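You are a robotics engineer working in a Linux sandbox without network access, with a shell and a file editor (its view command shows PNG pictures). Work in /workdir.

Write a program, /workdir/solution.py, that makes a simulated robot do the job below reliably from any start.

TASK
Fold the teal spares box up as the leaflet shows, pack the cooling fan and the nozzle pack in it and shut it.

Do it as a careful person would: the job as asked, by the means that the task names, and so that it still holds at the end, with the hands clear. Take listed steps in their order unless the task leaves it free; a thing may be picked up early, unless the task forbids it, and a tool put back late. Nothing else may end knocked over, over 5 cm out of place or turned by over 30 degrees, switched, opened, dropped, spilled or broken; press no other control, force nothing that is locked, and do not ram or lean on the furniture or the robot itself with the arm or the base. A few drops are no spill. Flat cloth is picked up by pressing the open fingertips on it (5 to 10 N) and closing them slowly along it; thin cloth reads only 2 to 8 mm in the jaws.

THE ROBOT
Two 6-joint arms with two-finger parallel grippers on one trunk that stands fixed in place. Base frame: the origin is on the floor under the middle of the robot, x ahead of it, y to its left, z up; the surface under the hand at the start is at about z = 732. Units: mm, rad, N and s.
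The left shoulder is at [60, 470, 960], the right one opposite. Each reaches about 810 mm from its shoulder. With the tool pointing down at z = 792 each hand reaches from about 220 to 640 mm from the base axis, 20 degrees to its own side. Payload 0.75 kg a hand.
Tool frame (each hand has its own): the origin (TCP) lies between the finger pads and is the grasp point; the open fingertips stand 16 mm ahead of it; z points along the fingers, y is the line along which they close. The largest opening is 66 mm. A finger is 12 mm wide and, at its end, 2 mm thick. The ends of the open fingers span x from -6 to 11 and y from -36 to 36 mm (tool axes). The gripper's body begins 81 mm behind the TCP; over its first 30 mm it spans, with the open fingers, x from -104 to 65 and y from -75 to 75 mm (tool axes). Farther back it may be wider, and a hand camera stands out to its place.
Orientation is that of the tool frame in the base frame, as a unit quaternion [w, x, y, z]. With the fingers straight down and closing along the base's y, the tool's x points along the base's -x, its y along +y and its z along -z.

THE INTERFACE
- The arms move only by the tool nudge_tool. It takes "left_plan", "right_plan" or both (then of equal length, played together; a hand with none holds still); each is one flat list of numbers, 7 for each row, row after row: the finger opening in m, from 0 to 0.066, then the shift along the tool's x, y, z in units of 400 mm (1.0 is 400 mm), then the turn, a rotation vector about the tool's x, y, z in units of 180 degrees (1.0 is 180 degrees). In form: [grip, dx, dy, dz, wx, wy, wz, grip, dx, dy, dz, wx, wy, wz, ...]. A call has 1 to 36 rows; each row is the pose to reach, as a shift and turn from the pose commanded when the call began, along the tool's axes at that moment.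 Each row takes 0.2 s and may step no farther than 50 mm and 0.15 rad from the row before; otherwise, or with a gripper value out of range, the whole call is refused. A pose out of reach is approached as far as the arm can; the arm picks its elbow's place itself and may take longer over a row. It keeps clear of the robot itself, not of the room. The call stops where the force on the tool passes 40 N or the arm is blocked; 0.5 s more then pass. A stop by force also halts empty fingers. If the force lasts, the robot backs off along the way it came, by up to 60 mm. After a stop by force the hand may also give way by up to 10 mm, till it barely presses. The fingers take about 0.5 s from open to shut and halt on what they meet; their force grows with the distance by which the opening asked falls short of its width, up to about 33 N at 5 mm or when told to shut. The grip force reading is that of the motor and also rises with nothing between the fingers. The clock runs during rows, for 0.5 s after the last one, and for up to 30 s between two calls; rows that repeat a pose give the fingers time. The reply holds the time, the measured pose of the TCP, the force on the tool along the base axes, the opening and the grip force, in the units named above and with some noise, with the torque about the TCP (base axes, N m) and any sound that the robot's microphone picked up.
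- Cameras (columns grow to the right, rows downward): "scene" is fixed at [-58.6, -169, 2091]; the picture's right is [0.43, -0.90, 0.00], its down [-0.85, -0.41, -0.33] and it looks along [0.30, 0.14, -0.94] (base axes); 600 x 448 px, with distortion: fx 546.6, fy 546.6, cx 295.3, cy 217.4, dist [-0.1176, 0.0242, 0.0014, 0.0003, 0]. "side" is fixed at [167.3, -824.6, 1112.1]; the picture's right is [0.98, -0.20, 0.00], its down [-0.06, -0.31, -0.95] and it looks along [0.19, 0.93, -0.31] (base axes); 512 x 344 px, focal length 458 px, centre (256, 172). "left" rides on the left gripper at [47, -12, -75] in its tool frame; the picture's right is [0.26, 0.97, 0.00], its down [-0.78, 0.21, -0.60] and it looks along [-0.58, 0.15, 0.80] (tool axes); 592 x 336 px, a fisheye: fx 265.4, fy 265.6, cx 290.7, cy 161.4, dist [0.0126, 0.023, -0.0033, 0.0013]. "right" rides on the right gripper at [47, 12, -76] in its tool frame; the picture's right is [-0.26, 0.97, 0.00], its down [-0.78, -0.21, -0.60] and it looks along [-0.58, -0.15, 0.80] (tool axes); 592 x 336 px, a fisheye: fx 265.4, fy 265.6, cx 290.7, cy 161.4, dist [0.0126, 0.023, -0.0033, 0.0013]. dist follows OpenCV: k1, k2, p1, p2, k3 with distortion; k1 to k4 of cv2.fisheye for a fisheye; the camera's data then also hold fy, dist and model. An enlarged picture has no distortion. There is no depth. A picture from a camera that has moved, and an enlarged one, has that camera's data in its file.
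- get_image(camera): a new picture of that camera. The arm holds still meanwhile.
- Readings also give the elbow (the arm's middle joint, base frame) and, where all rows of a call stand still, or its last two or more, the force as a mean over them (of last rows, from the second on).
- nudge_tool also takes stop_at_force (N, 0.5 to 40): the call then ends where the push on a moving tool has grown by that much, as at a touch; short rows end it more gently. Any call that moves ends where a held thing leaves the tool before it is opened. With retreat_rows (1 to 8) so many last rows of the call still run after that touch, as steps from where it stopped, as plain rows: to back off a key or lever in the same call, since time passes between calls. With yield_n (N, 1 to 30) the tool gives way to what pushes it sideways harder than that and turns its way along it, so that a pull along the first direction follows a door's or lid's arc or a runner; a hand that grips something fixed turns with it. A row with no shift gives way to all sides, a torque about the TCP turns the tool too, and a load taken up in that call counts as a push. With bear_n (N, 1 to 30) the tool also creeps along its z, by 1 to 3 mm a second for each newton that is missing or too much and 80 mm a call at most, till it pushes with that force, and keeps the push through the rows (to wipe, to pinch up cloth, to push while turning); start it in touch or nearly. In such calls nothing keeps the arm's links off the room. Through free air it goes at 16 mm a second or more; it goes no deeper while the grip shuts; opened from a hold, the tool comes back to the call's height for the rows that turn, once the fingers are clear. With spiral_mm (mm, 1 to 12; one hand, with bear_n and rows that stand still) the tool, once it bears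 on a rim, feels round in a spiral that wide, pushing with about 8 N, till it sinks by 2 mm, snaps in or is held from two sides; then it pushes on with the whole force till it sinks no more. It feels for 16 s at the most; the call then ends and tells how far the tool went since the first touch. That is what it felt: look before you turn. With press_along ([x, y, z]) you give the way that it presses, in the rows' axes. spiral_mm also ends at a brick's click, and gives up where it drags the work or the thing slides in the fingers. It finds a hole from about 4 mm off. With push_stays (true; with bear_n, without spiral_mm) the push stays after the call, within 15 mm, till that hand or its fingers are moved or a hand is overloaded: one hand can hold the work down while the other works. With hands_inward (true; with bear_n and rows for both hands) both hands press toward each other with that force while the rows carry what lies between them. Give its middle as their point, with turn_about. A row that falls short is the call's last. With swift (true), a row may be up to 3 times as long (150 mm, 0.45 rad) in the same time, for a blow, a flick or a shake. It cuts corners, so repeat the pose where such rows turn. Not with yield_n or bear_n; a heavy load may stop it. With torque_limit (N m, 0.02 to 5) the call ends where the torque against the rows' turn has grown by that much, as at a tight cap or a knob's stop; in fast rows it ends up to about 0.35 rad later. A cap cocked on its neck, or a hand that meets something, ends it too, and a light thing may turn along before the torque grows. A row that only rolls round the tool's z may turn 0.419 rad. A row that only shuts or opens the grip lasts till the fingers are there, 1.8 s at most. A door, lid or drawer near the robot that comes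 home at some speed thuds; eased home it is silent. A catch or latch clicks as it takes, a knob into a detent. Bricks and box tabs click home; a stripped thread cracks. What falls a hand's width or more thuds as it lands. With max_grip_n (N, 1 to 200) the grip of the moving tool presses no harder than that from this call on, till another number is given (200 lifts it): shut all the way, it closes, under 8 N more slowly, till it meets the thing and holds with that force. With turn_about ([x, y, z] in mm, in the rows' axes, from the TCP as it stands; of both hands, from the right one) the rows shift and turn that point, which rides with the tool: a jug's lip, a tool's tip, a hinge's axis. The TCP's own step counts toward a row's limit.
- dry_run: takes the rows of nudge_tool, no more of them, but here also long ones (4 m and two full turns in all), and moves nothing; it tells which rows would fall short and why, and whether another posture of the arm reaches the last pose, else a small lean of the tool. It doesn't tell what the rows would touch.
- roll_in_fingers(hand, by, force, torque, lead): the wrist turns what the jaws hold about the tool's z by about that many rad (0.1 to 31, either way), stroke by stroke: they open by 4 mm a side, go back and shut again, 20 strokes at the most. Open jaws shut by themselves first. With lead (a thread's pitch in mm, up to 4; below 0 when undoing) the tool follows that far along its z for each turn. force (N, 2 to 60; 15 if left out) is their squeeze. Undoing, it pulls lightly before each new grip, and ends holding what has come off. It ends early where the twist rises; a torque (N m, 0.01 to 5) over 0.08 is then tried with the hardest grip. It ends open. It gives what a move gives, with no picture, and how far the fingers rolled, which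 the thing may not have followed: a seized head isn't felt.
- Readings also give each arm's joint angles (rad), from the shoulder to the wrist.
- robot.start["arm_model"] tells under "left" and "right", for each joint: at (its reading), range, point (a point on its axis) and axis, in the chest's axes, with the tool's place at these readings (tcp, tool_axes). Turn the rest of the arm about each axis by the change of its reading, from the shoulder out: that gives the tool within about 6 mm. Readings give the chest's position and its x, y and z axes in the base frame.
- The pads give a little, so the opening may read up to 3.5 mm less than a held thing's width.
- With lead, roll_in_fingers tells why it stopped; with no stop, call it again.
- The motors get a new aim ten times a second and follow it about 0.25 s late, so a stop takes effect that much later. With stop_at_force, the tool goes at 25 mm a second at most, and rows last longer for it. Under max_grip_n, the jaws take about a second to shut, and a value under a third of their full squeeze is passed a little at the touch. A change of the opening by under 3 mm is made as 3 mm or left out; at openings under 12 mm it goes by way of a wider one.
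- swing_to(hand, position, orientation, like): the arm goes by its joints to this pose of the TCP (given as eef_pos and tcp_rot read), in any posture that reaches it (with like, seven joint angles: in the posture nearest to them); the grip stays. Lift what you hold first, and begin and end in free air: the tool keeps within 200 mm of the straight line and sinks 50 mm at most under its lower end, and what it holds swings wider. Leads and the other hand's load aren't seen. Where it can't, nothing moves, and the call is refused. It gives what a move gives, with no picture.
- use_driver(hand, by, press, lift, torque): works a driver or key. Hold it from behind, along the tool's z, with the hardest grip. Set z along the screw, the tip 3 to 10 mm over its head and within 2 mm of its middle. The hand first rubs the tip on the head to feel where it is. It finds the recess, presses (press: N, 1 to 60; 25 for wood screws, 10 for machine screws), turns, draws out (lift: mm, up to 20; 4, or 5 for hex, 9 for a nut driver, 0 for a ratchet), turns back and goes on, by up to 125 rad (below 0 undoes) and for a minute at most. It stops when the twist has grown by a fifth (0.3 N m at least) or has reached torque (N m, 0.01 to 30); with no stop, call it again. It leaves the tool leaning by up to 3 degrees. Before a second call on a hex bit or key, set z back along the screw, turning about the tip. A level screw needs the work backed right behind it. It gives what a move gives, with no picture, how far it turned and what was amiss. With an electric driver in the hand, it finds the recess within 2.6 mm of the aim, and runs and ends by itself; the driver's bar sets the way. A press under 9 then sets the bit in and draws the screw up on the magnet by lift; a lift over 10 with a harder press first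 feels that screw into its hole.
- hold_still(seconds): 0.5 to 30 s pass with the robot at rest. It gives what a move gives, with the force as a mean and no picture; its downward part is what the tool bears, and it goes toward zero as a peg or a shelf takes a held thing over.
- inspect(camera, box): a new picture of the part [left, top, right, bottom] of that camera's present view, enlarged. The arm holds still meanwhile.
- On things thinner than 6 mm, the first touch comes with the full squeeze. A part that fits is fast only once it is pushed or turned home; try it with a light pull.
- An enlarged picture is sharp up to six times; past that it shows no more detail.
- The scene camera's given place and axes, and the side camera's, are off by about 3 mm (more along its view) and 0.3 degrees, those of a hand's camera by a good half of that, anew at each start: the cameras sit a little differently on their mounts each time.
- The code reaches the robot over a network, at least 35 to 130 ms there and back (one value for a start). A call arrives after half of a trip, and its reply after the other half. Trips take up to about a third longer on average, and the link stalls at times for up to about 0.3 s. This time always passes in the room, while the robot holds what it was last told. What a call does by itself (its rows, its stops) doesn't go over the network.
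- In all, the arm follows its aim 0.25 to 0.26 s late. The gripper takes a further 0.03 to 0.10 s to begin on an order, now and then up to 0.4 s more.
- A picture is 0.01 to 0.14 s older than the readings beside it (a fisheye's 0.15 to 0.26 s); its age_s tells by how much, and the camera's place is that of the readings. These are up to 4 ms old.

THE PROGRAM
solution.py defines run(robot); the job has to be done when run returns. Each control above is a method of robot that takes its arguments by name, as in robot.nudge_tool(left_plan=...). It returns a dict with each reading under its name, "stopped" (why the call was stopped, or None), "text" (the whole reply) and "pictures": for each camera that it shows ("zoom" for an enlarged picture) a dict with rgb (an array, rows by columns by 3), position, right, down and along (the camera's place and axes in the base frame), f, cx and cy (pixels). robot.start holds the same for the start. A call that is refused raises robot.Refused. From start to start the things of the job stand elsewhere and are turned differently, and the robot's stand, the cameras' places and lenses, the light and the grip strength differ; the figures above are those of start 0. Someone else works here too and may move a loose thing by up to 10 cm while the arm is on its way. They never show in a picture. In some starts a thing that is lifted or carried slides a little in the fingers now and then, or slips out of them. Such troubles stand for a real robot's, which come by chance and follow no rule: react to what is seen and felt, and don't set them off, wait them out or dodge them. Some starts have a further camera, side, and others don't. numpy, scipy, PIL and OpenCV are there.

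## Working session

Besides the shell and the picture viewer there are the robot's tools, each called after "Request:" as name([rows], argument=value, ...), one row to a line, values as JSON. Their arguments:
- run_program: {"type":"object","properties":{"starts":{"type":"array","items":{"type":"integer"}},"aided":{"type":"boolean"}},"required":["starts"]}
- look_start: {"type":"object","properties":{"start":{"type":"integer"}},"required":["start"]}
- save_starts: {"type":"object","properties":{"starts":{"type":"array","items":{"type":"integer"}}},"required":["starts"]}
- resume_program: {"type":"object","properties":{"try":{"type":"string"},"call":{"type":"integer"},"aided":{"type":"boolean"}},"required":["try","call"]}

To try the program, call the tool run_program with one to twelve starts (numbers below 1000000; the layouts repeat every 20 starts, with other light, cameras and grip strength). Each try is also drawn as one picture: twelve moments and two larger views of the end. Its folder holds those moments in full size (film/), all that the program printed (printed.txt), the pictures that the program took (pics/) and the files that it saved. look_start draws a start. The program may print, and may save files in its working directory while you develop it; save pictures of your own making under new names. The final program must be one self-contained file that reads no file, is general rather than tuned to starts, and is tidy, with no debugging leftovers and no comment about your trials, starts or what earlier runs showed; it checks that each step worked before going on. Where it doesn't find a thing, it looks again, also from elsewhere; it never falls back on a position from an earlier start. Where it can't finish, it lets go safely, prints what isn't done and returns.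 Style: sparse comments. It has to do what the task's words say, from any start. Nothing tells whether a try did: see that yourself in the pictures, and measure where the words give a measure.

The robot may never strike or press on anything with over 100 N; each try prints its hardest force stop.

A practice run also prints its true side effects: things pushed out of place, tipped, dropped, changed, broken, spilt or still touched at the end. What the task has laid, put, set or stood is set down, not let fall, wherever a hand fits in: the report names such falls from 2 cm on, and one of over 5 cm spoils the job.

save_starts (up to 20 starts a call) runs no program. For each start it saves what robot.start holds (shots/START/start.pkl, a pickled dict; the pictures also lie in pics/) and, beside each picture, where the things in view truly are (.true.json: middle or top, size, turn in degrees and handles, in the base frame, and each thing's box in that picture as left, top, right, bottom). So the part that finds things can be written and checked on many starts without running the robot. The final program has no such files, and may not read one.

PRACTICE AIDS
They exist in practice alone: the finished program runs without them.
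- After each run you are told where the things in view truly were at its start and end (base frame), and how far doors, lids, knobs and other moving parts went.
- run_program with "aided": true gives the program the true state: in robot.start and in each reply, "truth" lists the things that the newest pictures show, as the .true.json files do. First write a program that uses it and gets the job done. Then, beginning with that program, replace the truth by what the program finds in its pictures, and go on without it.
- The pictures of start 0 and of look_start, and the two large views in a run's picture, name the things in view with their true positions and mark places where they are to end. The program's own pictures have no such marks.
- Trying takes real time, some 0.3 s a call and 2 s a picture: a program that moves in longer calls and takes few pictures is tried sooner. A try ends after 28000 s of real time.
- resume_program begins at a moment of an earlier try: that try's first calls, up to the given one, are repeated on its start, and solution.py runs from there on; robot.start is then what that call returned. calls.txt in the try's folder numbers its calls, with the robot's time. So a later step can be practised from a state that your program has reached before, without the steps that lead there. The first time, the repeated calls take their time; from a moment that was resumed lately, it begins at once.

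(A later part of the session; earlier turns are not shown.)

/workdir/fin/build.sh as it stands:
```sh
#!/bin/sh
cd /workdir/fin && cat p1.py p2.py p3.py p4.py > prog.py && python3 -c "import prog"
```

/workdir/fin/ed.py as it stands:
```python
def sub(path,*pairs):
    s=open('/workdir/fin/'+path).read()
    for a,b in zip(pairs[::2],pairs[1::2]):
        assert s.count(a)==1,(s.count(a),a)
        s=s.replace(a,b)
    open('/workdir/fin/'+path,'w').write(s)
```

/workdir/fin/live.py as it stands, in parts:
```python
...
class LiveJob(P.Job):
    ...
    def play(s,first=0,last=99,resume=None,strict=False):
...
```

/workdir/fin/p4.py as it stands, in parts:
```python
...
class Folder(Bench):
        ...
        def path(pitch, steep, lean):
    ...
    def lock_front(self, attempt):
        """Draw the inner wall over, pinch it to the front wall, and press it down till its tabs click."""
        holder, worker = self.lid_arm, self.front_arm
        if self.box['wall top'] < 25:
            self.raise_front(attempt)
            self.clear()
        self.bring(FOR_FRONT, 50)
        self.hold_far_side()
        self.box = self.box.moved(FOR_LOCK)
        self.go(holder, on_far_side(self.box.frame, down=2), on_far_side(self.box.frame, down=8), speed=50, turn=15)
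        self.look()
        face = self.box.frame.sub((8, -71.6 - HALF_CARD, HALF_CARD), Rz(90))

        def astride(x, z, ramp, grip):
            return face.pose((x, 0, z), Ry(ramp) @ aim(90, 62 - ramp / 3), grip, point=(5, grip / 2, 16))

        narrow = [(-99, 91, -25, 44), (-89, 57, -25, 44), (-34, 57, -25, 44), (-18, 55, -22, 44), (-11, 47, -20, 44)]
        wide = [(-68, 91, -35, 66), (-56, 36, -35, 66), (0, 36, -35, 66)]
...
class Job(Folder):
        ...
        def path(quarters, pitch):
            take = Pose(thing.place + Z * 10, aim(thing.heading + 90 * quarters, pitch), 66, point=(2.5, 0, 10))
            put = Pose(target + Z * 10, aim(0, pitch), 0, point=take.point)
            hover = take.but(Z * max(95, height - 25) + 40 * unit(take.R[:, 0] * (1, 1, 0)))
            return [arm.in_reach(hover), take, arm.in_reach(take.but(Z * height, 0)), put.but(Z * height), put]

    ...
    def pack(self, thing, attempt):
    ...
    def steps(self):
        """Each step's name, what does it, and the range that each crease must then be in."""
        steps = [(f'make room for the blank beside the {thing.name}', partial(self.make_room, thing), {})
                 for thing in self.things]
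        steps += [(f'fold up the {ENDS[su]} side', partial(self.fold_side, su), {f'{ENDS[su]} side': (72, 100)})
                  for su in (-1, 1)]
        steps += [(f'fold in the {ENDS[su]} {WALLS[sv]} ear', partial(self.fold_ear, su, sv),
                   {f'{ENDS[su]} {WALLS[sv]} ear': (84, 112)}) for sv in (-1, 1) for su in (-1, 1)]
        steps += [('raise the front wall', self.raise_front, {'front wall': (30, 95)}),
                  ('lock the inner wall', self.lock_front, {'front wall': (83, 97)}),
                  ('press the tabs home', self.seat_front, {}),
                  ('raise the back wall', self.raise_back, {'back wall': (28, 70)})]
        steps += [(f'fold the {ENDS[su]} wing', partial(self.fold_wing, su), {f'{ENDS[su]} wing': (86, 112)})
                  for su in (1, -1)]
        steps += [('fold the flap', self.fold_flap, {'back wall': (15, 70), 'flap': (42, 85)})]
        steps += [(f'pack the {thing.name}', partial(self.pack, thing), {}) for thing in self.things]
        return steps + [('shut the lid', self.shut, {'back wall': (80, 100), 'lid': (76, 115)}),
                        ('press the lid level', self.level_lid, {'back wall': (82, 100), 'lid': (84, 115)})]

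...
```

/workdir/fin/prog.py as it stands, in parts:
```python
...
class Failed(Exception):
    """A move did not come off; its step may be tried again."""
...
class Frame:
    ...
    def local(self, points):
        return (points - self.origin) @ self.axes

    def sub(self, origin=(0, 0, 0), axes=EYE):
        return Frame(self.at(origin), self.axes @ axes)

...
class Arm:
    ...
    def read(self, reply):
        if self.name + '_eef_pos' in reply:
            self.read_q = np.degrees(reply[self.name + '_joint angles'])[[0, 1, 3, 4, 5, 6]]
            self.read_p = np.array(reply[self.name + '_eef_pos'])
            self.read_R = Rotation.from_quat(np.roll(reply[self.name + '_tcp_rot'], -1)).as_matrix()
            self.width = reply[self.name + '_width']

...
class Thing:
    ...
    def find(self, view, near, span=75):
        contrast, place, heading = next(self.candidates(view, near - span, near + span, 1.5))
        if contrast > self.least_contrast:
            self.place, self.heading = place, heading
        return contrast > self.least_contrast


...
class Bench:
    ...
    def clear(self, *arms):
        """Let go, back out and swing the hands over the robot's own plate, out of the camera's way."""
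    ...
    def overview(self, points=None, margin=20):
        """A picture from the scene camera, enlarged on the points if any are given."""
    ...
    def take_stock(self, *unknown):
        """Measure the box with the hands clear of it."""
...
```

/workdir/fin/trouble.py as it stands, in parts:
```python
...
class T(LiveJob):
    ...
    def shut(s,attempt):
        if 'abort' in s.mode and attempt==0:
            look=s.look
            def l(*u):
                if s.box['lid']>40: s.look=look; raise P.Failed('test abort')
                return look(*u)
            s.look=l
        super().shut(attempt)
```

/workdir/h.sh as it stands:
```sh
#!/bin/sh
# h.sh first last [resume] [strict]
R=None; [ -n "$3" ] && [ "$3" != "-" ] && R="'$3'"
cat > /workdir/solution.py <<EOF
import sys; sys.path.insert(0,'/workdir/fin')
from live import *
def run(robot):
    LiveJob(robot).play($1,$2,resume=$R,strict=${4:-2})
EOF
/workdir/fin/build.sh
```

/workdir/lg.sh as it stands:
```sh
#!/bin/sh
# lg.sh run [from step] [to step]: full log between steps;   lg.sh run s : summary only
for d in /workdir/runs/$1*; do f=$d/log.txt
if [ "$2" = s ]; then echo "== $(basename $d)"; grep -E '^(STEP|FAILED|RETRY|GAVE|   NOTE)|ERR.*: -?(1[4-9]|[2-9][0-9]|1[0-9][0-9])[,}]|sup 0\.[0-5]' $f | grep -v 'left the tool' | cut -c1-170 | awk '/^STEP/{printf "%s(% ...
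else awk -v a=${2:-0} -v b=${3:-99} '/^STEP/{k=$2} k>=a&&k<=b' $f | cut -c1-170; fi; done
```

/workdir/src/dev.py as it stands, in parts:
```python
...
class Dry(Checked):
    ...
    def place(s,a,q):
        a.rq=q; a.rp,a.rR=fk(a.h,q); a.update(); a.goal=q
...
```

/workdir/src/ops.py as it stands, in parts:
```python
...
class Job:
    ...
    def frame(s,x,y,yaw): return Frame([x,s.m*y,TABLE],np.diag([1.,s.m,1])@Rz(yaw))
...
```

View /workdir/v/a.png

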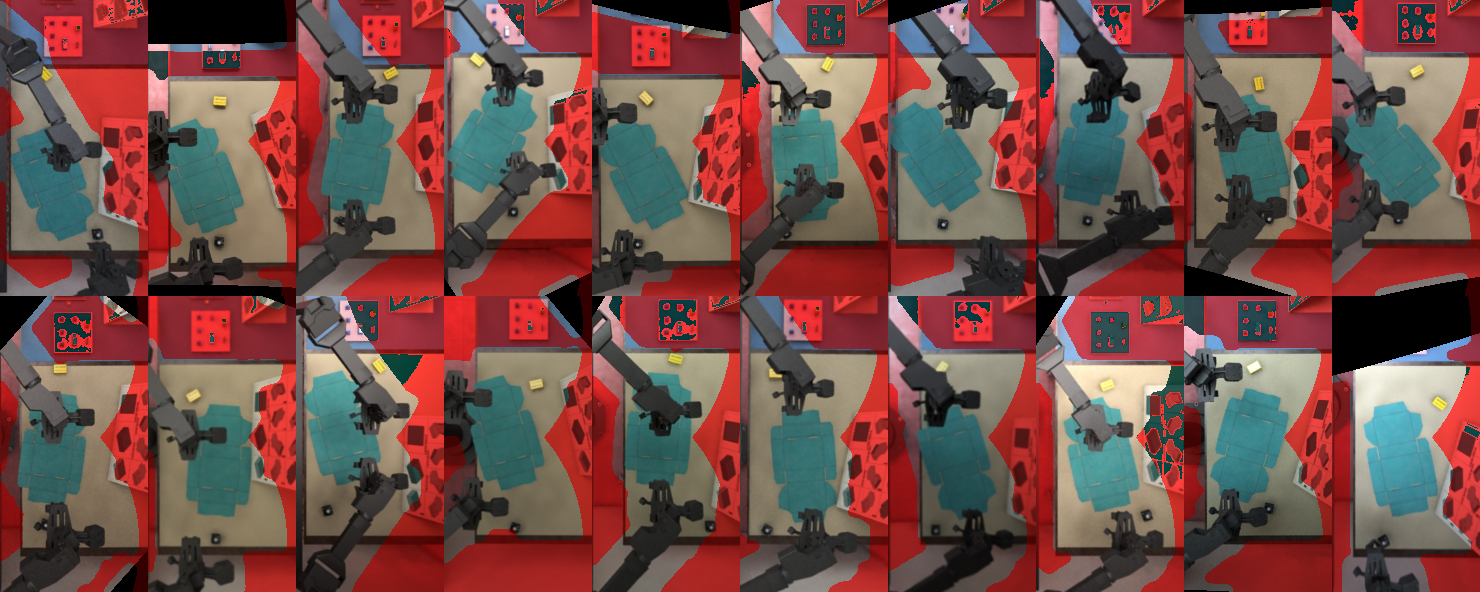

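```bash
cd /workdir && cat > solution.py <<'E'
import sys; sys.path.insert(0,'/workdir/fin')
from trouble import *
def run(robot):
    j=T(robot); j.mode='abort blind'; j.play(16,18,resume='060_start112',strict=5)
E
./lg.sh 060_start112 s
```

```text
== 060_start112
0(36) 1(39) 2(56) 3(86) 4(106) 5(131) 6(146) 7(161) 8(176) 9(198) 
   NOTE 221 lock_front:1153/press_tabs_home:1109 ['heard: click, click']
10(229) 11(246) 12(262) 13(283) 14(304) 15(319) 16(334) 17(349) 18(370) 19(end) 
```

Request:
resume_program(try="060_start112", call=334, aided=true)

```text
start 112: the program ran to its end; ended at 974 s after 98 calls; force stops 0; side effects: none; picture: runs/062_start112/film.png
truly, at the start (base frame, mm): teal spares box middle [383.0, 12.0, 733.0], turned 166.0 degrees; cooling fan middle [305.0, 316.0, 742.0], turned -106.0 degrees; teal spares box inside top [382.0, 11.0, 735.0], turned 166.0 degrees; nozzle pack middle [529.0, -315.0, 741.0], turned -128.0 degrees; teal spares box back wall middle [358.0, -83.0, 733.0], turned to -0.0 degrees (shut 90.0, open 0.0); teal spares box lid middle [336.0, -173.0, 733.0], turned to -0.0 degrees (shut 90.0, open 0.0); teal spares box right lid wing middle [236.0, -151.0, 733.0], turned to 0.0 degrees (shut 90.0, open 0.0); teal spares box right back ear middle [249.0, -54.0, 733.0], turned to 0.0 degrees (shut 90.0, open 0.0); teal spares box left lid wing middle [434.0, -201.0, 733.0], turned to 0.0 degrees (shut 90.0, open 0.0); teal spares box right front ear middle [297.0, 135.0, 733.0], turned to -0.0 degrees (shut 90.0, open 0.0); teal spares box lid flap middle [314.0, -259.0, 733.0], turned to 0.0 degrees (shut 90.0, open 0.0); teal spares box left back ear middle [468.0, -110.0, 733.0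], turned to 0.0 degrees (shut 90.0, open 0.0); teal spares box front wall middle [407.0, 108.0, 733.0], turned to -0.0 degrees (shut 90.0, open 0.0); teal spares box wall top middle [414.0, 137.0, 733.0], turned to -0.0 degrees (shut 90.0, open 0.0); teal spares box inner wall middle [421.0, 165.0, 733.0], turned to -0.0 degrees (shut 90.0, open 0.0); teal spares box right side middle [273.0, 40.0, 733.0], turned to -0.0 degrees (shut 90.0, open 0.0)
truly, at the end (base frame, mm): teal spares box middle [410.0, -3.0, 733.0], turned -175.0 degrees; cooling fan middle [436.0, 6.0, 745.0], turned -89.0 degrees; teal spares box inside top [410.0, -5.0, 735.0], turned -175.0 degrees; nozzle pack middle [372.0, -22.0, 744.0], turned -177.0 degrees; teal spares box right front ear middle [347.0, 60.0, 760.0], turned to 89.6 degrees (shut 90.0, open 0.0); teal spares box right back ear middle [359.0, -76.0, 760.0], turned to 90.0 degrees (shut 90.0, open 0.0); teal spares box right lid wing middle [330.0, -14.0, 766.0], turned to 93.9 degrees (shut 90.0, open 0.0); teal spares box right side middle [324.0, -10.0, 760.0], turned to 89.7 degrees (shut 90.0, open 0.0); teal spares box wall top middle [404.0, 65.0, 787.0], turned to 86.9 degrees (shut 90.0, open 0.0); teal spares box front wall middle [404.0, 68.0, 760.0], turned to 89.5 degrees (shut 90.0, open 0.0); teal spares box inner wall middle [405.0, 61.0, 761.0], turned to 92.4 degrees (shut 90.0, open 0.0); teal spares box lid flap middle [405.0, 57.0, 764.0], turned to 87.1 degrees (shut 90.0, open 0.0); teal spares box back wall middle [416.0, -76.0, 760.0], turned to 87.7 degrees (shut 90.0, open 0.0); teal spares box lid middle [411.0, -10.0, 786.0], turned to 92.7 degrees (shut 90.0, open 0.0); stepper driver middle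 [390.0, -455.0, 752.0], turned -90.0 degrees
truly, parts that move: teal spares box back wall turns from 90 (shut) to 0 (open) degrees: -0 at the start, -0 to 90.6 on the way, 87.7 at the end; teal spares box lid turns from 90 (shut) to 0 (open) degrees: -0 at the start, -0 to 92.7 on the way, 92.7 at the end; teal spares box right lid wing turns from 90 (shut) to 0 (open) degrees: 0 at the start, 0 to 94.2 on the way, 93.9 at the end; teal spares box right back ear turns from 90 (shut) to 0 (open) degrees: 0 at the start, 0 to 93.8 on the way, 90 at the end; teal spares box left lid wing turns from 90 (shut) to 0 (open) degrees: 0 at the start, 0 to 93 on the way, 92.8 at the end; teal spares box right front ear turns from 90 (shut) to 0 (open) degrees: -0 at the start, -0 to 89.8 on the way, 89.6 at the end; teal spares box lid flap turns from 90 (shut) to 0 (open) degrees: 0 at the start, 0 to 108.5 on the way, 87.1 at the end; teal spares box left back ear turns from 90 (shut) to 0 (open) degrees: 0 at the start, 0 to 94.4 on the way, 90.7 at the end
Could not shut the lid: test abort, the back wall is at 48 degrees, the lid is at 22 degrees.
done up to 18 real 344
```

```bash
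cd /workdir && ./lg.sh 062 16 19 | cut -c1-200
```

```text
STEP 16 pack the nozzle pack call 334 real 1
   340 views:822 [405.1   1.7 182.3]   F* e[0,0,-3] f[3,-1,-1] w64
   343 views:822 [405.1   1.7 182.3]   F* e[0,1,-4] f[1,-3,-2] w64
   346 views:822 [405.1   1.7 182.3]   F* e[-1,1,-3] f[1,-1,-1] w64
   349 views:822 [405.1   1.7 182.3]   F* e[0,1,-3] f[0,-3,-2] w64
   352 views:822 [405.2   1.6 182.2]   B* e[0,-1,-3] f[2,2,-2] w66
   355 views:822 [405.2   1.6 182.2]   B* e[0,0,-3] f[2,2,-2] w66
   358 views:822 [405.2   1.6 182.2]   B* e[-1,-1,-3] f[3,2,-2] w66
   361 views:822 [405.2   1.6 182.2]   B* e[1,-1,-4] f[2,3,-2] w66
LOCATED nozzle pack [ 626. -320.  732.] 177.0 ([622.0, -318.0, 741.0], -180.0)
CARRY nozzle pack [ 626. -320.  732.] 177.0 ([622.0, -318.0, 741.0], -180.0) to [366.5 -12.5 735. ]
   364 approach:776 [405.3   1.7 182.2]   B* e[1,1,0] f[0,0,2] w66
   366 carry:1406 [405.3   1.7 182.2]   B* e[-1,1,2] f[6,1,2] w66
   367 carry:1407 [405.3   1.7 182.2]   B* e[-1,1,1] f[1,0,6] w37
   368 carry:1411 [405.3   1.7 182.2]   B* e[1,1,-3] f[1,0,-4] w37
   369 carry:1413 [405.1   1.7 182.3]   B* e[1,0,-1] f[-2,-1,1] w37
   370 carry:1415 [405.1   1.7 182.3]   B* e[2,-1,0] f[0,-2,7] w37
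   371 carry:1421 [405.1   1.7 182.3]   B* e[0,-1,0] f[0,-1,-2] w47
   372 carry:1422 [405.1   1.7 182.3]   B* e[1,0,-2] f[0,-1,-2] w47
   373 clear:769 [405.1   1.7 182.3]   B* e[0,0,-3] f[0,0,-2] w47
LOOK 376 carry_out:1498/take_stock:832 [403.9   4.1 182.4] sup 0.89 moved 0.0 cpu 0.3 {} ERR [-1.2  2.4  0.1] {}
STEP 17 shut the lid call 376 real 145
   377 press:918 [405.1   1.7 182.3]   F* e[0,0,-2] f[3,-2,2] w50
LOOK 378 press:919/confirm:909 [403.9   4.1 182.4] sup 0.89 moved 0.1 cpu 0.2 {} ERR [-1.2  2.5  0.1] {}
   379 press:920 [405.1   2.  182.3]   F* e[0,-3,-1] f[-2,2,21] w50
LOOK 380 shut:1298/press:921 [404.    4.5 182.5] sup 0.90 moved 0.7 cpu 0.3 {} ERR [-1.1  2.5  0.2] {}
   381 shut:1321 [405.1   2.2 182.3] 1  F e[1,-3,-2] f[-1,1,21] w50 B* e[1,0,-2] f[3,-1,2] w56
   382 shut:1323 [405.1   2.9 182.3] 1 bw=63 lid=2 F e[0,-4,-1] f[-1,1,21] w50 B* e[1,1,0] f[0,0,-3] w56
   383 shut:1325 [405.    3.3 182.5] 1 bw=88 lid=4 F e[1,-4,-1] f[-1,2,19] w50 B* e[0,2,-1] f[4,3,3] w56
   384 shut:1326 [405.2   3.9 182.1] 2 bw=91 lid=51 F e[1,-5,-2] f[-1,-1,23] w50 B* e[-1,3,-1] f[5,5,3] w59
   385 shut:1331 [405.4   5.1 182.6]  lid=48 F* e[-1,-1,-1] f[0,0,-2] w50 B e[-1,2,0] f[3,3,3] w59
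FAILED test abort
   386 clear:769 [405.6   5.7 182.7]   F* e[0,-1,0] f[-1,0,-3] w50 B e[-1,1,0] f[2,3,3] w59
   388 clear:769 [404.8  27.7 183. ]  bw=62 lid=28 B* e[-1,2,-1] f[0,0,-3] w59
LOOK 392 carry_out:1498/take_stock:832 [386.2  22.1 171.6] sup 0.88 moved 57.5 cpu 16.3 {'bw': 48, 'lid': 22} ERR [-1.3  2.3  0.1] {'wt': 3}
RETRY 17 1
   393 approach:776 [387.6  19.8 171.5]  bw=47 lid=24 F* e[1,0,-1] f[-1,0,1] w41
LOOK 394 bring:978/haul:962 [386.2  22.5 171.6] sup 0.88 moved 0.4 cpu 0.1 {} ERR [-1.4  2.6  0.2] {'wt': 3}
   395 haul:964 [387.6  19.8 171.5]   F* e[2,-2,-1] f[0,0,2] w41
   396 take_card:924 [387.8  19.5 171.7]   F* e[0,-1,-1] f[3,-1,2] w2
   397 haul:966 [410.9  -8.5 184.1]   F* e[0,-1,-1] f[1,-1,0] w2
   398 haul:967 [410.8  -8.4 184.1]   F* e[0,-1,-1] f[-1,0,-3] w30
   399 clear:769 [410.8  -8.4 184.1]   F* e[0,0,-1] f[0,0,-2] w30
LOOK 403 shut:1297/bring:980 [409.9  -6.1 184.1] sup 0.89 moved 73.7 cpu 0.7 {} ERR [-0.9  2.4  0. ] {'wt': 3}
   404 press:918 [410.8  -8.4 184.1]   F* e[1,0,0] f[3,-2,1] w50
LOOK 405 press:919/confirm:909 [409.9  -6.  184.1] sup 0.89 moved 0.0 cpu 0.2 {} ERR [-0.9  2.4 -0. ] {'wt': 3}
   406 press:920 [410.8  -8.3 184. ]   F* e[1,-3,-2] f[-1,1,20] w50
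LOOK 407 shut:1298/press:921 [410.   -5.8 184.1] sup 0.90 moved 0.3 cpu 0.3 {} ERR [-0.8  2.4  0.1] {'wt': 3}
   408 shut:1321 [410.8  -8.  184. ] 1  F e[1,-3,-1] f[-1,2,20] w50 B* e[1,1,-2] f[4,-1,1] w56
   409 shut:1323 [410.7  -7.  184. ] 1  F e[0,-4,-1] f[-2,1,20] w50 B* e[2,1,-2] f[0,1,-3] w56
   410 shut:1325 [410.6  -6.7 184.1] 1 bw=73 lid=34 F e[1,-5,-2] f[-2,2,20] w50 B* e[1,1,0] f[4,2,3] w56
   411 shut:1326 [410.8  -6.5 183.9] 2 bw=91 lid=50 F e[1,-5,-2] f[0,1,19] w50 B* e[0,1,1] f[5,6,2] w59
   412 shut:1331 [411.5  -6.5 184.3]   F* e[-1,-1,-1] f[0,0,-3] w50 B e[-1,1,1] f[3,3,3] w59
LOOK 413 carry_out:1495/shut:1333 [410.8  -4.2 184.4] sup 0.88 moved 2.4 cpu 0.2 {} ERR [-0.7  2.3  0.1] {'wt': 3}
   414 shut:1334 [411.5  -6.4 184.3]   F* e[0,-1,-1] f[2,-3,1] w50 B e[-2,0,1] f[2,3,3] w59
   415 shut:1336 [411.4  -5.6 184.4]  lid=72 flap=108 F* e[1,2,0] f[-1,-4,1] w50 B* e[-1,0,0] f[4,9,5] w55
   416 shut:1339 [411.4  -5.5 184.5]   F e[1,2,-1] f[-1,-4,-1] w50 B* e[-1,1,3] f[6,8,8] w56
   417 shut:1342 [409.5  -5.  184.5]  lid=79 flap=97 F* e[0,0,-2] f[-3,3,-3] w50 B e[1,0,-2] f[3,5,4] w56
   418 shut:1344 [410.   -4.7 184.7]  bw=89 lid=87 flap=92 F e[0,0,-1] f[-2,3,-2] w50 B* e[0,1,1] f[6,5,2] w56
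   420 clear:769 [410.8  -4.2 184.8]   F* e[0,-1,-1] f[0,1,-3] w50 B e[-1,0,0] f[4,3,3] w56
   422 clear:769 [410.7  -4.  184.7]  lid=89 flap=90 nbe=91 fbe=92 B* e[0,0,-2] f[0,-1,-2] w56
LOOK 424 carry_out:1498/take_stock:832 [409.9  -1.8 184.7] sup 0.86 moved 3.2 cpu 4.2 {'bw': 88, 'lid': 89} ERR [-0.8  2.2 -0. ] {'wt': 3, 'fw': 4}
STEP 18 press the lid level call 424 real 311
   425 press:918 [410.8  -4.1 184.7]   F* e[0,0,0] f[4,-5,0] w24
LOOK 426 press:919/confirm:909 [410.   -1.9 184.7] sup 0.83 moved 0.2 cpu 0.2 {} ERR [-0.8  2.1 -0. ] {'wt': 3, 'fw': 4}
   427 press:920 [410.6  -3.7 184.6] 1 lid=92 flap=87 F* e[1,-2,0] f[-3,4,18] w24
LOOK 428 level_lid:1353/press:921 [410.2  -1.2 184.8] sup 0.78 moved 0.9 cpu 0.2 {} ERR [-0.4  2.5  0.2] {'wt': 3, 'fw': 4}
   430 clear:769 [410.1  -3.2 184.8]   F* e[1,0,-1] f[-1,0,-2] w24
LOOK 432 carry_out:1498/take_stock:832 [409.5  -0.9 184.8] sup 0.77 moved 0.8 cpu 3.3 {'bw': 88, 'lid': 91} ERR [-0.6  2.3  0.1] {'wt': 3, 'nw': -3, 'fw': 4}
STEP 19 end call 432
```

```bash
cd /workdir && python3 - <<'E'
s=open('fin/trouble.py').read()
s=s.replace("""        super().shut(attempt)""","""        if 'notuck' in s.mode and attempt==0:
            move=s.move
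            def m(paths,**kw):
                if kw.get('speed')==22: s.move=move; s.clear(s.front_arm); paths={s.lid_arm:paths[s.lid_arm]}; go=s.go; s.go=lambda arm,*p,**k: go(arm,*p,**k) if arm is s.lid_arm else (setattr(s,'go',go))
                move(paths,**kw)
            s.move=m
        super().shut(attempt)""")
open('fin/trouble.py','w').write(s)
E
cat > solution.py <<'E'
import sys; sys.path.insert(0,'/workdir/fin')
from trouble import *
def run(robot):
    j=T(robot); j.mode='slip notuck'; j.share=(0.45,0.97); j.play(15,18,resume='060_start112',strict=5)
E
```

```text
(no output)
```

Request:
resume_program(try="060_start112", call=319, aided=true)

```text
start 112: the program ran to its end; ended at 957 s after 119 calls; force stops 0; side effects: spare nozzles was dropped, not set down; nozzle pack was let fall 17 cm into its place; picture: runs/063_start112/film.png
truly, at the start (base frame, mm): teal spares box middle [383.0, 12.0, 733.0], turned 166.0 degrees; cooling fan middle [305.0, 316.0, 742.0], turned -106.0 degrees; teal spares box inside top [382.0, 11.0, 735.0], turned 166.0 degrees; nozzle pack middle [529.0, -315.0, 741.0], turned -128.0 degrees; teal spares box back wall middle [358.0, -83.0, 733.0], turned to -0.0 degrees (shut 90.0, open 0.0); teal spares box lid middle [336.0, -173.0, 733.0], turned to -0.0 degrees (shut 90.0, open 0.0); teal spares box right lid wing middle [236.0, -151.0, 733.0], turned to 0.0 degrees (shut 90.0, open 0.0); teal spares box right back ear middle [249.0, -54.0, 733.0], turned to 0.0 degrees (shut 90.0, open 0.0); teal spares box left lid wing middle [434.0, -201.0, 733.0], turned to 0.0 degrees (shut 90.0, open 0.0); teal spares box right front ear middle [297.0, 135.0, 733.0], turned to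 -0.0 degrees (shut 90.0, open 0.0); teal spares box lid flap middle [314.0, -259.0, 733.0], turned to 0.0 degrees (shut 90.0, open 0.0); teal spares box left back ear middle [468.0, -110.0, 733.0], turned to 0.0 degrees (shut 90.0, open 0.0); teal spares box front wall middle [407.0, 108.0, 733.0], turned to -0.0 degrees (shut 90.0, open 0.0); teal spares box wall top middle [414.0, 137.0, 733.0], turned to -0.0 degrees (shut 90.0, open 0.0); teal spares box inner wall middle [421.0, 165.0, 733.0], turned to -0.0 degrees (shut 90.0, open 0.0); teal spares box right side middle [273.0, 40.0, 733.0], turned to -0.0 degrees (shut 90.0, open 0.0)
truly, at the end (base frame, mm): teal spares box middle [412.0, -3.0, 733.0], turned -175.0 degrees; cooling fan middle [436.0, 7.0, 745.0], turned -87.0 degrees; teal spares box inside top [412.0, -5.0, 735.0], turned -175.0 degrees; nozzle pack middle [375.0, -14.0, 744.0], turned -179.0 degrees; teal spares box right front ear middle [349.0, 60.0, 760.0], turned to 89.6 degrees (shut 90.0, open 0.0); teal spares box right back ear middle [360.0, -76.0, 760.0], turned to 89.5 degrees (shut 90.0, open 0.0); teal spares box right lid wing middle [331.0, -14.0, 766.0], turned to 92.9 degrees (shut 90.0, open 0.0); teal spares box right side middle [325.0, -11.0, 760.0], turned to 89.3 degrees (shut 90.0, open 0.0); teal spares box wall top middle [406.0, 65.0, 787.0], turned to 86.5 degrees (shut 90.0, open 0.0); teal spares box front wall middle [406.0, 68.0, 760.0], turned to 89.5 degrees (shut 90.0, open 0.0); teal spares box inner wall middle [406.0, 61.0, 761.0], turned to 92.7 degrees (shut 90.0, open 0.0); teal spares box lid flap middle [407.0, 57.0, 764.0], turned to 87.1 degrees (shut 90.0, open 0.0); teal spares box back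 wall middle [418.0, -76.0, 760.0], turned to 87.6 degrees (shut 90.0, open 0.0); teal spares box lid middle [412.0, -10.0, 786.0], turned to 92.7 degrees (shut 90.0, open 0.0); stepper driver middle [390.0, -455.0, 752.0], turned -90.0 degrees
truly, parts that move: teal spares box back wall turns from 90 (shut) to 0 (open) degrees: -0 at the start, -1.2 to 90.6 on the way, 87.6 at the end; teal spares box lid turns from 90 (shut) to 0 (open) degrees: -0 at the start, -1 to 92.7 on the way, 92.7 at the end; teal spares box right lid wing turns from 90 (shut) to 0 (open) degrees: 0 at the start, 0 to 158.8 on the way, 92.9 at the end; teal spares box right back ear turns from 90 (shut) to 0 (open) degrees: 0 at the start, -10.5 to 160.8 on the way, 89.5 at the end; teal spares box left lid wing turns from 90 (shut) to 0 (open) degrees: 0 at the start, 0 to 158.2 on the way, 92.1 at the end; teal spares box right front ear turns from 90 (shut) to 0 (open) degrees: -0 at the start, -10.6 to 160.7 on the way, 89.6 at the end; teal spares box lid flap turns from 90 (shut) to 0 (open) degrees: 0 at the start, -9.5 to 101.5 on the way, 87.1 at the end; teal spares box left back ear turns from 90 (shut) to 0 (open) degrees: 0 at the start, -6.9 to 160.7 on the way, 89.5 at the end
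Could not pack the cooling fan: the cooling fan is not in the grip.
Could not pack the nozzle pack: the nozzle pack is not in the grip.
Could not shut the lid: the back wall is at 53 degrees, the lid is at 52 degrees.
done up to 18 real 303
```

```bash
cd /workdir && ./lg.sh 063 15 19 | cut -c1-200
```

```text
STEP 15 pack the cooling fan call 319 real 1
LOCATED cooling fan [303.5 319.  732. ] 78.0 ([305.0, 316.0, 742.0], -106.0)
CARRY cooling fan [303.5 319.  732. ] 78.0 ([305.0, 316.0, 742.0], -106.0) to [425.5  13.  735. ]
   322 approach:776 [405.1   1.7 182.2]   F* e[1,-2,-2] f[1,0,2] w66
   324 carry:1406 [405.1   1.6 182.2]   F* e[2,-3,-3] f[-1,0,2] w66
   325 carry:1407 [405.1   1.6 182.2]   F* e[-2,1,1] f[-1,0,-3] w39
   326 carry:1411 [405.1   1.6 182.2]   F* e[-1,1,1] f[0,0,-4] w39
   327 carry:1413 [405.1   1.6 182.3]   F* e[0,-1,-1] f[2,-3,0] w39
   328 carry:1413 [405.1   1.6 182.3]   F* e[1,1,0] f[-2,2,-2] w66
SLIPPED
   329 carry:1413 [405.1   1.6 182.3]   F* e[0,-1,-2] f[4,-5,2] w0
FAILED the cooling fan is not in the grip
   330 clear:769 [405.1   1.6 182.3]   F* e[-1,1,1] f[6,-7,-2] w0
LOOK 332 carry_out:1498/take_stock:832 [403.9   4.1 182.4] sup 0.91 moved 0.1 cpu 0.2 {} ERR [-1.2  2.4  0.1] {}
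RETRY 15 1
LOCATED cooling fan [359.  182.5 732. ] 81.0 ([361.0, 180.0, 742.0], -99.0)
CARRY cooling fan [359.  182.5 732. ] 81.0 ([361.0, 180.0, 742.0], -99.0) to [425.5  13.  735. ]
   335 approach:776 [405.1   1.6 182.3]   F* e[2,-1,-2] f[1,0,2] w66
   337 carry:1406 [405.1   1.6 182.3]   F* e[1,-1,-1] f[0,1,2] w66
   338 carry:1407 [405.1   1.6 182.3]   F* e[-1,1,2] f[-1,0,-4] w39
   339 carry:1411 [405.1   1.6 182.3]   F* e[1,0,0] f[-1,0,-3] w39
   340 carry:1413 [405.1   1.6 182.3]   F* e[1,-1,0] f[0,0,2] w39
   341 carry:1415 [405.1   1.6 182.3]   F* e[2,0,-1] f[1,-2,6] w39
   342 carry:1421 [405.1   1.6 182.3]   F* e[-1,2,4] f[-2,3,-2] w49
   343 carry:1422 [405.1   1.6 182.3]   F* e[1,0,-2] f[0,1,-3] w49
   344 clear:769 [405.1   1.6 182.3]   F* e[1,1,1] f[5,-8,-2] w49
LOOK 347 carry_out:1498/take_stock:832 [403.9   4.1 182.4] sup 0.91 moved 0.0 cpu 0.1 {} ERR [-1.2  2.4  0.1] {}
STEP 16 pack the nozzle pack call 347 real 56
LOCATED nozzle pack [ 620.  -315.5  732. ] 0.0 ([622.0, -318.0, 741.0], -180.0)
CARRY nozzle pack [ 620.  -315.5  732. ] 0.0 ([622.0, -318.0, 741.0], -180.0) to [366.5 -12.5 735. ]
   350 approach:776 [405.3   1.7 182.2]   B* e[2,2,-2] f[1,0,1] w66
   352 carry:1406 [405.3   1.7 182.2]   B* e[1,0,0] f[7,2,2] w66
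   353 carry:1407 [405.3   1.7 182.2]   B* e[-1,0,1] f[7,1,1] w37
   354 carry:1411 [405.3   1.7 182.2]   B* e[1,2,-3] f[1,0,-3] w37
   355 carry:1413 [405.1   1.6 182.3]   B* e[0,0,-1] f[1,3,0] w37
   NOTE 356 pack:1466/carry:1413 ['heard: thud']
   356 carry:1413 [405.1   1.6 182.3]   B* e[1,-1,-2] f[-4,-4,-1] w66
SLIPPED
   357 carry:1413 [405.1   1.6 182.3]   B* e[0,0,0] f[-1,-2,1] w0
FAILED the nozzle pack is not in the grip
   358 clear:769 [405.1   1.6 182.3]   B* e[2,0,-2] f[-1,0,-3] w0
LOOK 360 carry_out:1498/take_stock:832 [403.9   4.1 182.4] sup 0.91 moved 0.0 cpu 0.2 {} ERR [-1.2  2.4  0.1] {}
RETRY 16 1
LOCATED nozzle pack [372.5 -21.5 732. ] 0.0 ([374.0, -24.0, 744.0], -180.0)
CARRY nozzle pack [372.5 -21.5 732. ] 0.0 ([374.0, -24.0, 744.0], -180.0) to [366.5 -12.5 735. ]
   363 approach:776 [405.1   1.6 182.3]   B* e[1,0,1] f[-1,-1,2] w65
   365 carry:1406 [401.1  -4.7 185.7]  bw=33 nbe=84 B* e[0,0,1] f[0,-1,2] w65
   366 carry:1407 [401.   -4.7 185.7]   B* e[-1,0,1] f[3,3,1] w37
   367 carry:1411 [401.   -4.7 185.7]   B* e[0,0,-3] f[0,0,-3] w37
   368 carry:1413 [401.   -4.7 185.7]   B* e[1,-1,1] f[0,-2,2] w37
   369 carry:1415 [401.   -4.7 185.7]   B* e[3,1,-2] f[2,4,3] w37
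   370 carry:1421 [401.   -4.7 185.7]   B* e[-1,-1,1] f[1,1,-1] w47
   371 carry:1422 [401.   -4.7 185.7]   B* e[2,0,-1] f[1,0,-2] w47
   372 clear:769 [401.   -4.7 185.7]   B* e[1,0,0] f[0,1,-3] w47
LOOK 375 carry_out:1498/take_stock:832 [399.6  -2.4 186. ] sup 0.89 moved 14.9 cpu 0.3 {} ERR [-1.4  2.2  0.2] {}
STEP 17 shut the lid call 375 real 120
   376 press:918 [401.   -4.7 185.7]   F* e[1,0,-2] f[3,-1,1] w49
LOOK 377 press:919/confirm:909 [399.6  -2.3 186. ] sup 0.89 moved 0.1 cpu 0.2 {} ERR [-1.4  2.3  0.2] {}
   378 press:920 [400.9  -3.7 185.7] 2  F* e[1,-4,-1] f[0,1,21] w49
LOOK 379 shut:1298/press:921 [400.2  -0.6 186.4] sup 0.85 moved 3.3 cpu 0.2 {} ERR [-0.7  3.   0.7] {}
   380 shut:1321 [400.9  -3.6 185.7] 2  F e[1,-4,-1] f[1,0,19] w49 B* e[1,0,-3] f[5,0,2] w56
   381 shut:1323 [401.   -2.2 185.7] 2 bw=62 lid=2 F e[1,-5,-1] f[2,0,20] w49 B* e[1,1,0] f[2,2,-2] w56
   382 shut:1325 [401.   -2.4 185.9] 2 bw=88 lid=4 nbe=90 F e[1,-5,-2] f[2,1,19] w49 B* e[0,2,-1] f[4,3,2] w56
   383 shut:1326 [401.3  -1.1 185.9] 3 bw=91 lid=53 nbe=94 F e[0,-5,-2] f[2,-2,22] w49 B* e[-1,5,-2] f[4,6,2] w58
   384 shut:1331 [401.3  -0.2 186.2]  lid=49 F* e[-1,-1,0] f[0,-1,-3] w49 B e[-1,2,-1] f[3,4,2] w59
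LOOK 385 carry_out:1495/shut:1333 [400.1   2.3 186.4] sup 0.86 moved 2.9 cpu 0.2 {} ERR [-1.2  1.7  0.2] {'wt': 3, 'nbe': -8}
   386 shut:1334 [401.5   1.4 186.2]   F* e[1,-1,-3] f[3,-3,1] w49 B e[-2,1,0] f[5,4,3] w59
   387 clear:769 [401.6   1.7 186.2]   F* e[-1,0,1] f[-2,2,-1] w49 B e[-3,1,0] f[4,3,4] w59
   389 shut:1336 [395.6  11.3 185.8]  lid=71 B* e[4,-6,0] f[4,4,3] w56
   390 shut:1339 [395.5  11.2 185.8]  bw=87 lid=81 B* e[4,-2,-3] f[3,3,3] w56
   391 shut:1344 [396.7  10.9 185.9]  lid=85 flap=51 B* e[2,-2,2] f[6,4,4] w56
   392 shut:1344 [397.1  10.2 185.9]  lid=88 flap=39 nbe=90 fbe=91 B* e[2,0,0] f[-2,-4,8] w56
   394 clear:769 [397.1  13.2 186.5]  bw=52 lid=54 flap=45 B* e[0,0,-3] f[0,1,-2] w56
LOOK 398 carry_out:1498/take_stock:832 [395.8  15.3 186.6] sup 0.78 moved 14.2 cpu 14.3 {'bw': 53, 'lid': 52} ERR [-1.3  2.2  0.1] {'wt': 3, 'flap': 41}
RETRY 17 1
   399 approach:776 [397.1  13.1 186.5]   F* e[1,-1,0] f[0,1,3] w40
LOOK 400 bring:978/haul:962 [395.7  15.8 186.6] sup 0.72 moved 0.6 cpu 0.3 {} ERR [-1.3  2.7  0.1] {'wt': 3, 'flap': 38}
   401 haul:964 [397.2  13.1 186.5]  bw=39 lid=70 flap=56 F* e[0,0,2] f[0,1,3] w40
   402 take_card:924 [397.3  13.  186.5]  lid=72 F* e[0,0,1] f[1,-2,5] w2
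   403 haul:966 [411.4  -6.7 184.1]   F* e[0,0,2] f[4,-6,3] w2
   404 haul:967 [411.5  -6.7 184.2]  bw=45 lid=52 F* e[-1,-1,-2] f[1,0,-2] w30
   405 clear:769 [411.5  -6.7 184.2]   F* e[-1,-1,-1] f[-1,1,-3] w30
LOOK 409 shut:1297/bring:980 [410.2  -4.4 184.1] sup 0.86 moved 29.9 cpu 0.9 {} ERR [-1.3  2.3 -0.1] {'wt': 3, 'fw': -3}
   410 press:918 [411.5  -6.8 184.1]   F* e[0,-1,-2] f[3,-3,2] w48
LOOK 411 press:919/confirm:909 [410.3  -4.4 184.1] sup 0.86 moved 0.1 cpu 0.2 {} ERR [-1.2  2.4 -0. ] {'wt': 3, 'fw': -5}
   412 press:920 [411.5  -5.9 184. ] 1  F* e[1,-4,-2] f[-1,2,22] w48
LOOK 413 shut:1298/press:921 [411.   -3.3 184.2] sup 0.86 moved 1.8 cpu 0.2 {} ERR [-0.5  2.6  0.3] {'wt': 3, 'fw': -5}
   414 shut:1321 [411.5  -6.  184.1] 2  F e[1,-4,-1] f[-3,2,21] w48 B* e[0,1,-1] f[4,-1,1] w56
   415 shut:1328 [412.2  -5.4 184.7]  bw=90 F e[1,-5,-1] f[-1,1,19] w48 B* e[-1,1,5] f[8,8,10] w0
   416 shut:1330 [412.8  -4.5 184.9]  bw=84 lid=62 nbe=92 F e[1,-6,-2] f[1,-1,22] w48 B* e[0,1,-1] f[0,3,-3] w58
   417 shut:1331 [413.1  -2.7 184.9]  nbe=90 F* e[-1,-1,-2] f[0,1,-3] w48 B e[0,0,1] f[-2,0,-2] w58
LOOK 418 carry_out:1495/shut:1333 [412.   -0.5 185.1] sup 0.90 moved 4.5 cpu 0.3 {} ERR [-1.1  2.2  0.2] {'wt': 4, 'iw': -3, 'fw': -3}
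   419 shut:1334 [413.1  -2.3 184.9]   F* e[0,-1,-1] f[2,-3,2] w48 B e[-1,0,1] f[-1,0,-3] w58
   420 shut:1336 [412.7  -1.1 184.8]  bw=86 lid=79 flap=102 F* e[2,2,-1] f[-1,-3,2] w48 B* e[0,-1,0] f[4,6,4] w57
   421 shut:1339 [412.8  -1.3 184.9]   F e[2,2,0] f[0,-3,0] w48 B* e[0,0,2] f[5,6,7] w58
   422 shut:1342 [411.8  -1.8 184.9]  lid=82 flap=94 F* e[0,-1,-1] f[-3,4,-3] w48 B e[2,-1,-1] f[2,3,4] w58
   423 shut:1344 [411.9  -2.  184.9]  lid=87 flap=91 F e[1,-1,-1] f[-2,3,-3] w48 B* e[1,0,2] f[5,4,4] w58
   424 shut:1344 [411.8  -3.2 184.8]  lid=91 flap=88 F e[1,-1,-1] f[-3,2,-2] w48 B* e[2,1,-3] f[4,3,2] w58
   426 clear:769 [412.1  -3.6 184.9]   F* e[-1,-1,-2] f[0,0,-2] w48 B e[2,1,-4] f[3,2,2] w58
   428 clear:769 [412.1  -3.3 184.9]   B* e[2,1,-2] f[0,-1,-2] w65
LOOK 430 carry_out:1498/take_stock:832 [411.   -1.2 184.9] sup 0.65 moved 1.5 cpu 4.1 {'bw': 88, 'lid': 91} ERR [-1.2  2.2  0.1] {'wt': 4, 'iw': -3, 'nw': 4}
STEP 18 press the lid level call 430 real 279
   431 press:918 [412.1  -3.3 184.9]   F* e[0,-1,0] f[4,-6,0] w24
LOOK 432 press:919/confirm:909 [411.2  -1.2 184.9] sup 0.79 moved 0.3 cpu 0.2 {} ERR [-0.9  2.1 -0. ] {'wt': 4, 'iw': -3, 'nbe': 3, 'nw': 4}
   433 press:920 [412.1  -3.2 184.9]   F* e[2,-2,0] f[-4,4,19] w24
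LOOK 434 level_lid:1353/press:921 [411.2  -1.  184.9] sup 0.74 moved 0.4 cpu 0.1 {} ERR [-0.9  2.2  0.1] {'wt': 4, 'iw': -3, 'nbe': 3, 'nw': 4}
   436 clear:769 [411.9  -3.2 184.9]   F* e[2,1,-1] f[-1,1,-2] w24
LOOK 438 carry_out:1498/take_stock:832 [410.8  -0.9 185. ] sup 0.77 moved 0.5 cpu 3.5 {'bw': 88, 'lid': 90} ERR [-1.   2.3  0.2] {'wt': 4, 'iw': -3, 'lid': -3, 'nbe': 3}
STEP 19 end call 438
```

```bash
cd /workdir/fin && python3 - <<'E'
from ed import sub
sub('p4.py',"""        self.clear()
        found = thing.find(self.overview(thing.place[None], 100), thing.place, 90)
        if not found or np.any(np.abs(self.box.frame.local(thing.place)[:2]) > (56, 38)):
            raise Failed(f'the {thing.name} is not seen in the middle of the box')
""","""        if not self.is_packed(thing):
            raise Failed(f'the {thing.name} is not seen in the middle of the box')

    def is_packed(self, thing):
        self.take_stock()
        box = self.box.frame
        found = thing.find(self.overview(box.origin[None], 110), box.origin, 100)
        return found and np.all(np.abs(box.local(thing.place)[:2]) < (56, 38))

    def check_contents(self, attempt):
        for thing in self.things:
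            if not self.is_packed(thing):
                self.pack(thing, attempt)
""","""        return steps + [('shut the lid', self.shut, {'back wall': (80, 100), 'lid': (76, 115)}),
""","""        return steps + [('check the contents', self.check_contents, {}),
                        ('shut the lid', self.shut, {'back wall': (80, 100), 'lid': (76, 115)}),
""")
E
./build.sh; awk 'length>120{print FILENAME": "FNR}' prog.py; python3 -m pyflakes prog.py 2>/dev/null; cd ..; ./h.sh 0 19 - 5; cat solution.py
```

```text
import sys; sys.path.insert(0,'/workdir/fin')
from live import *
def run(robot):
    LiveJob(robot).play(0,19,resume=None,strict=5)
```

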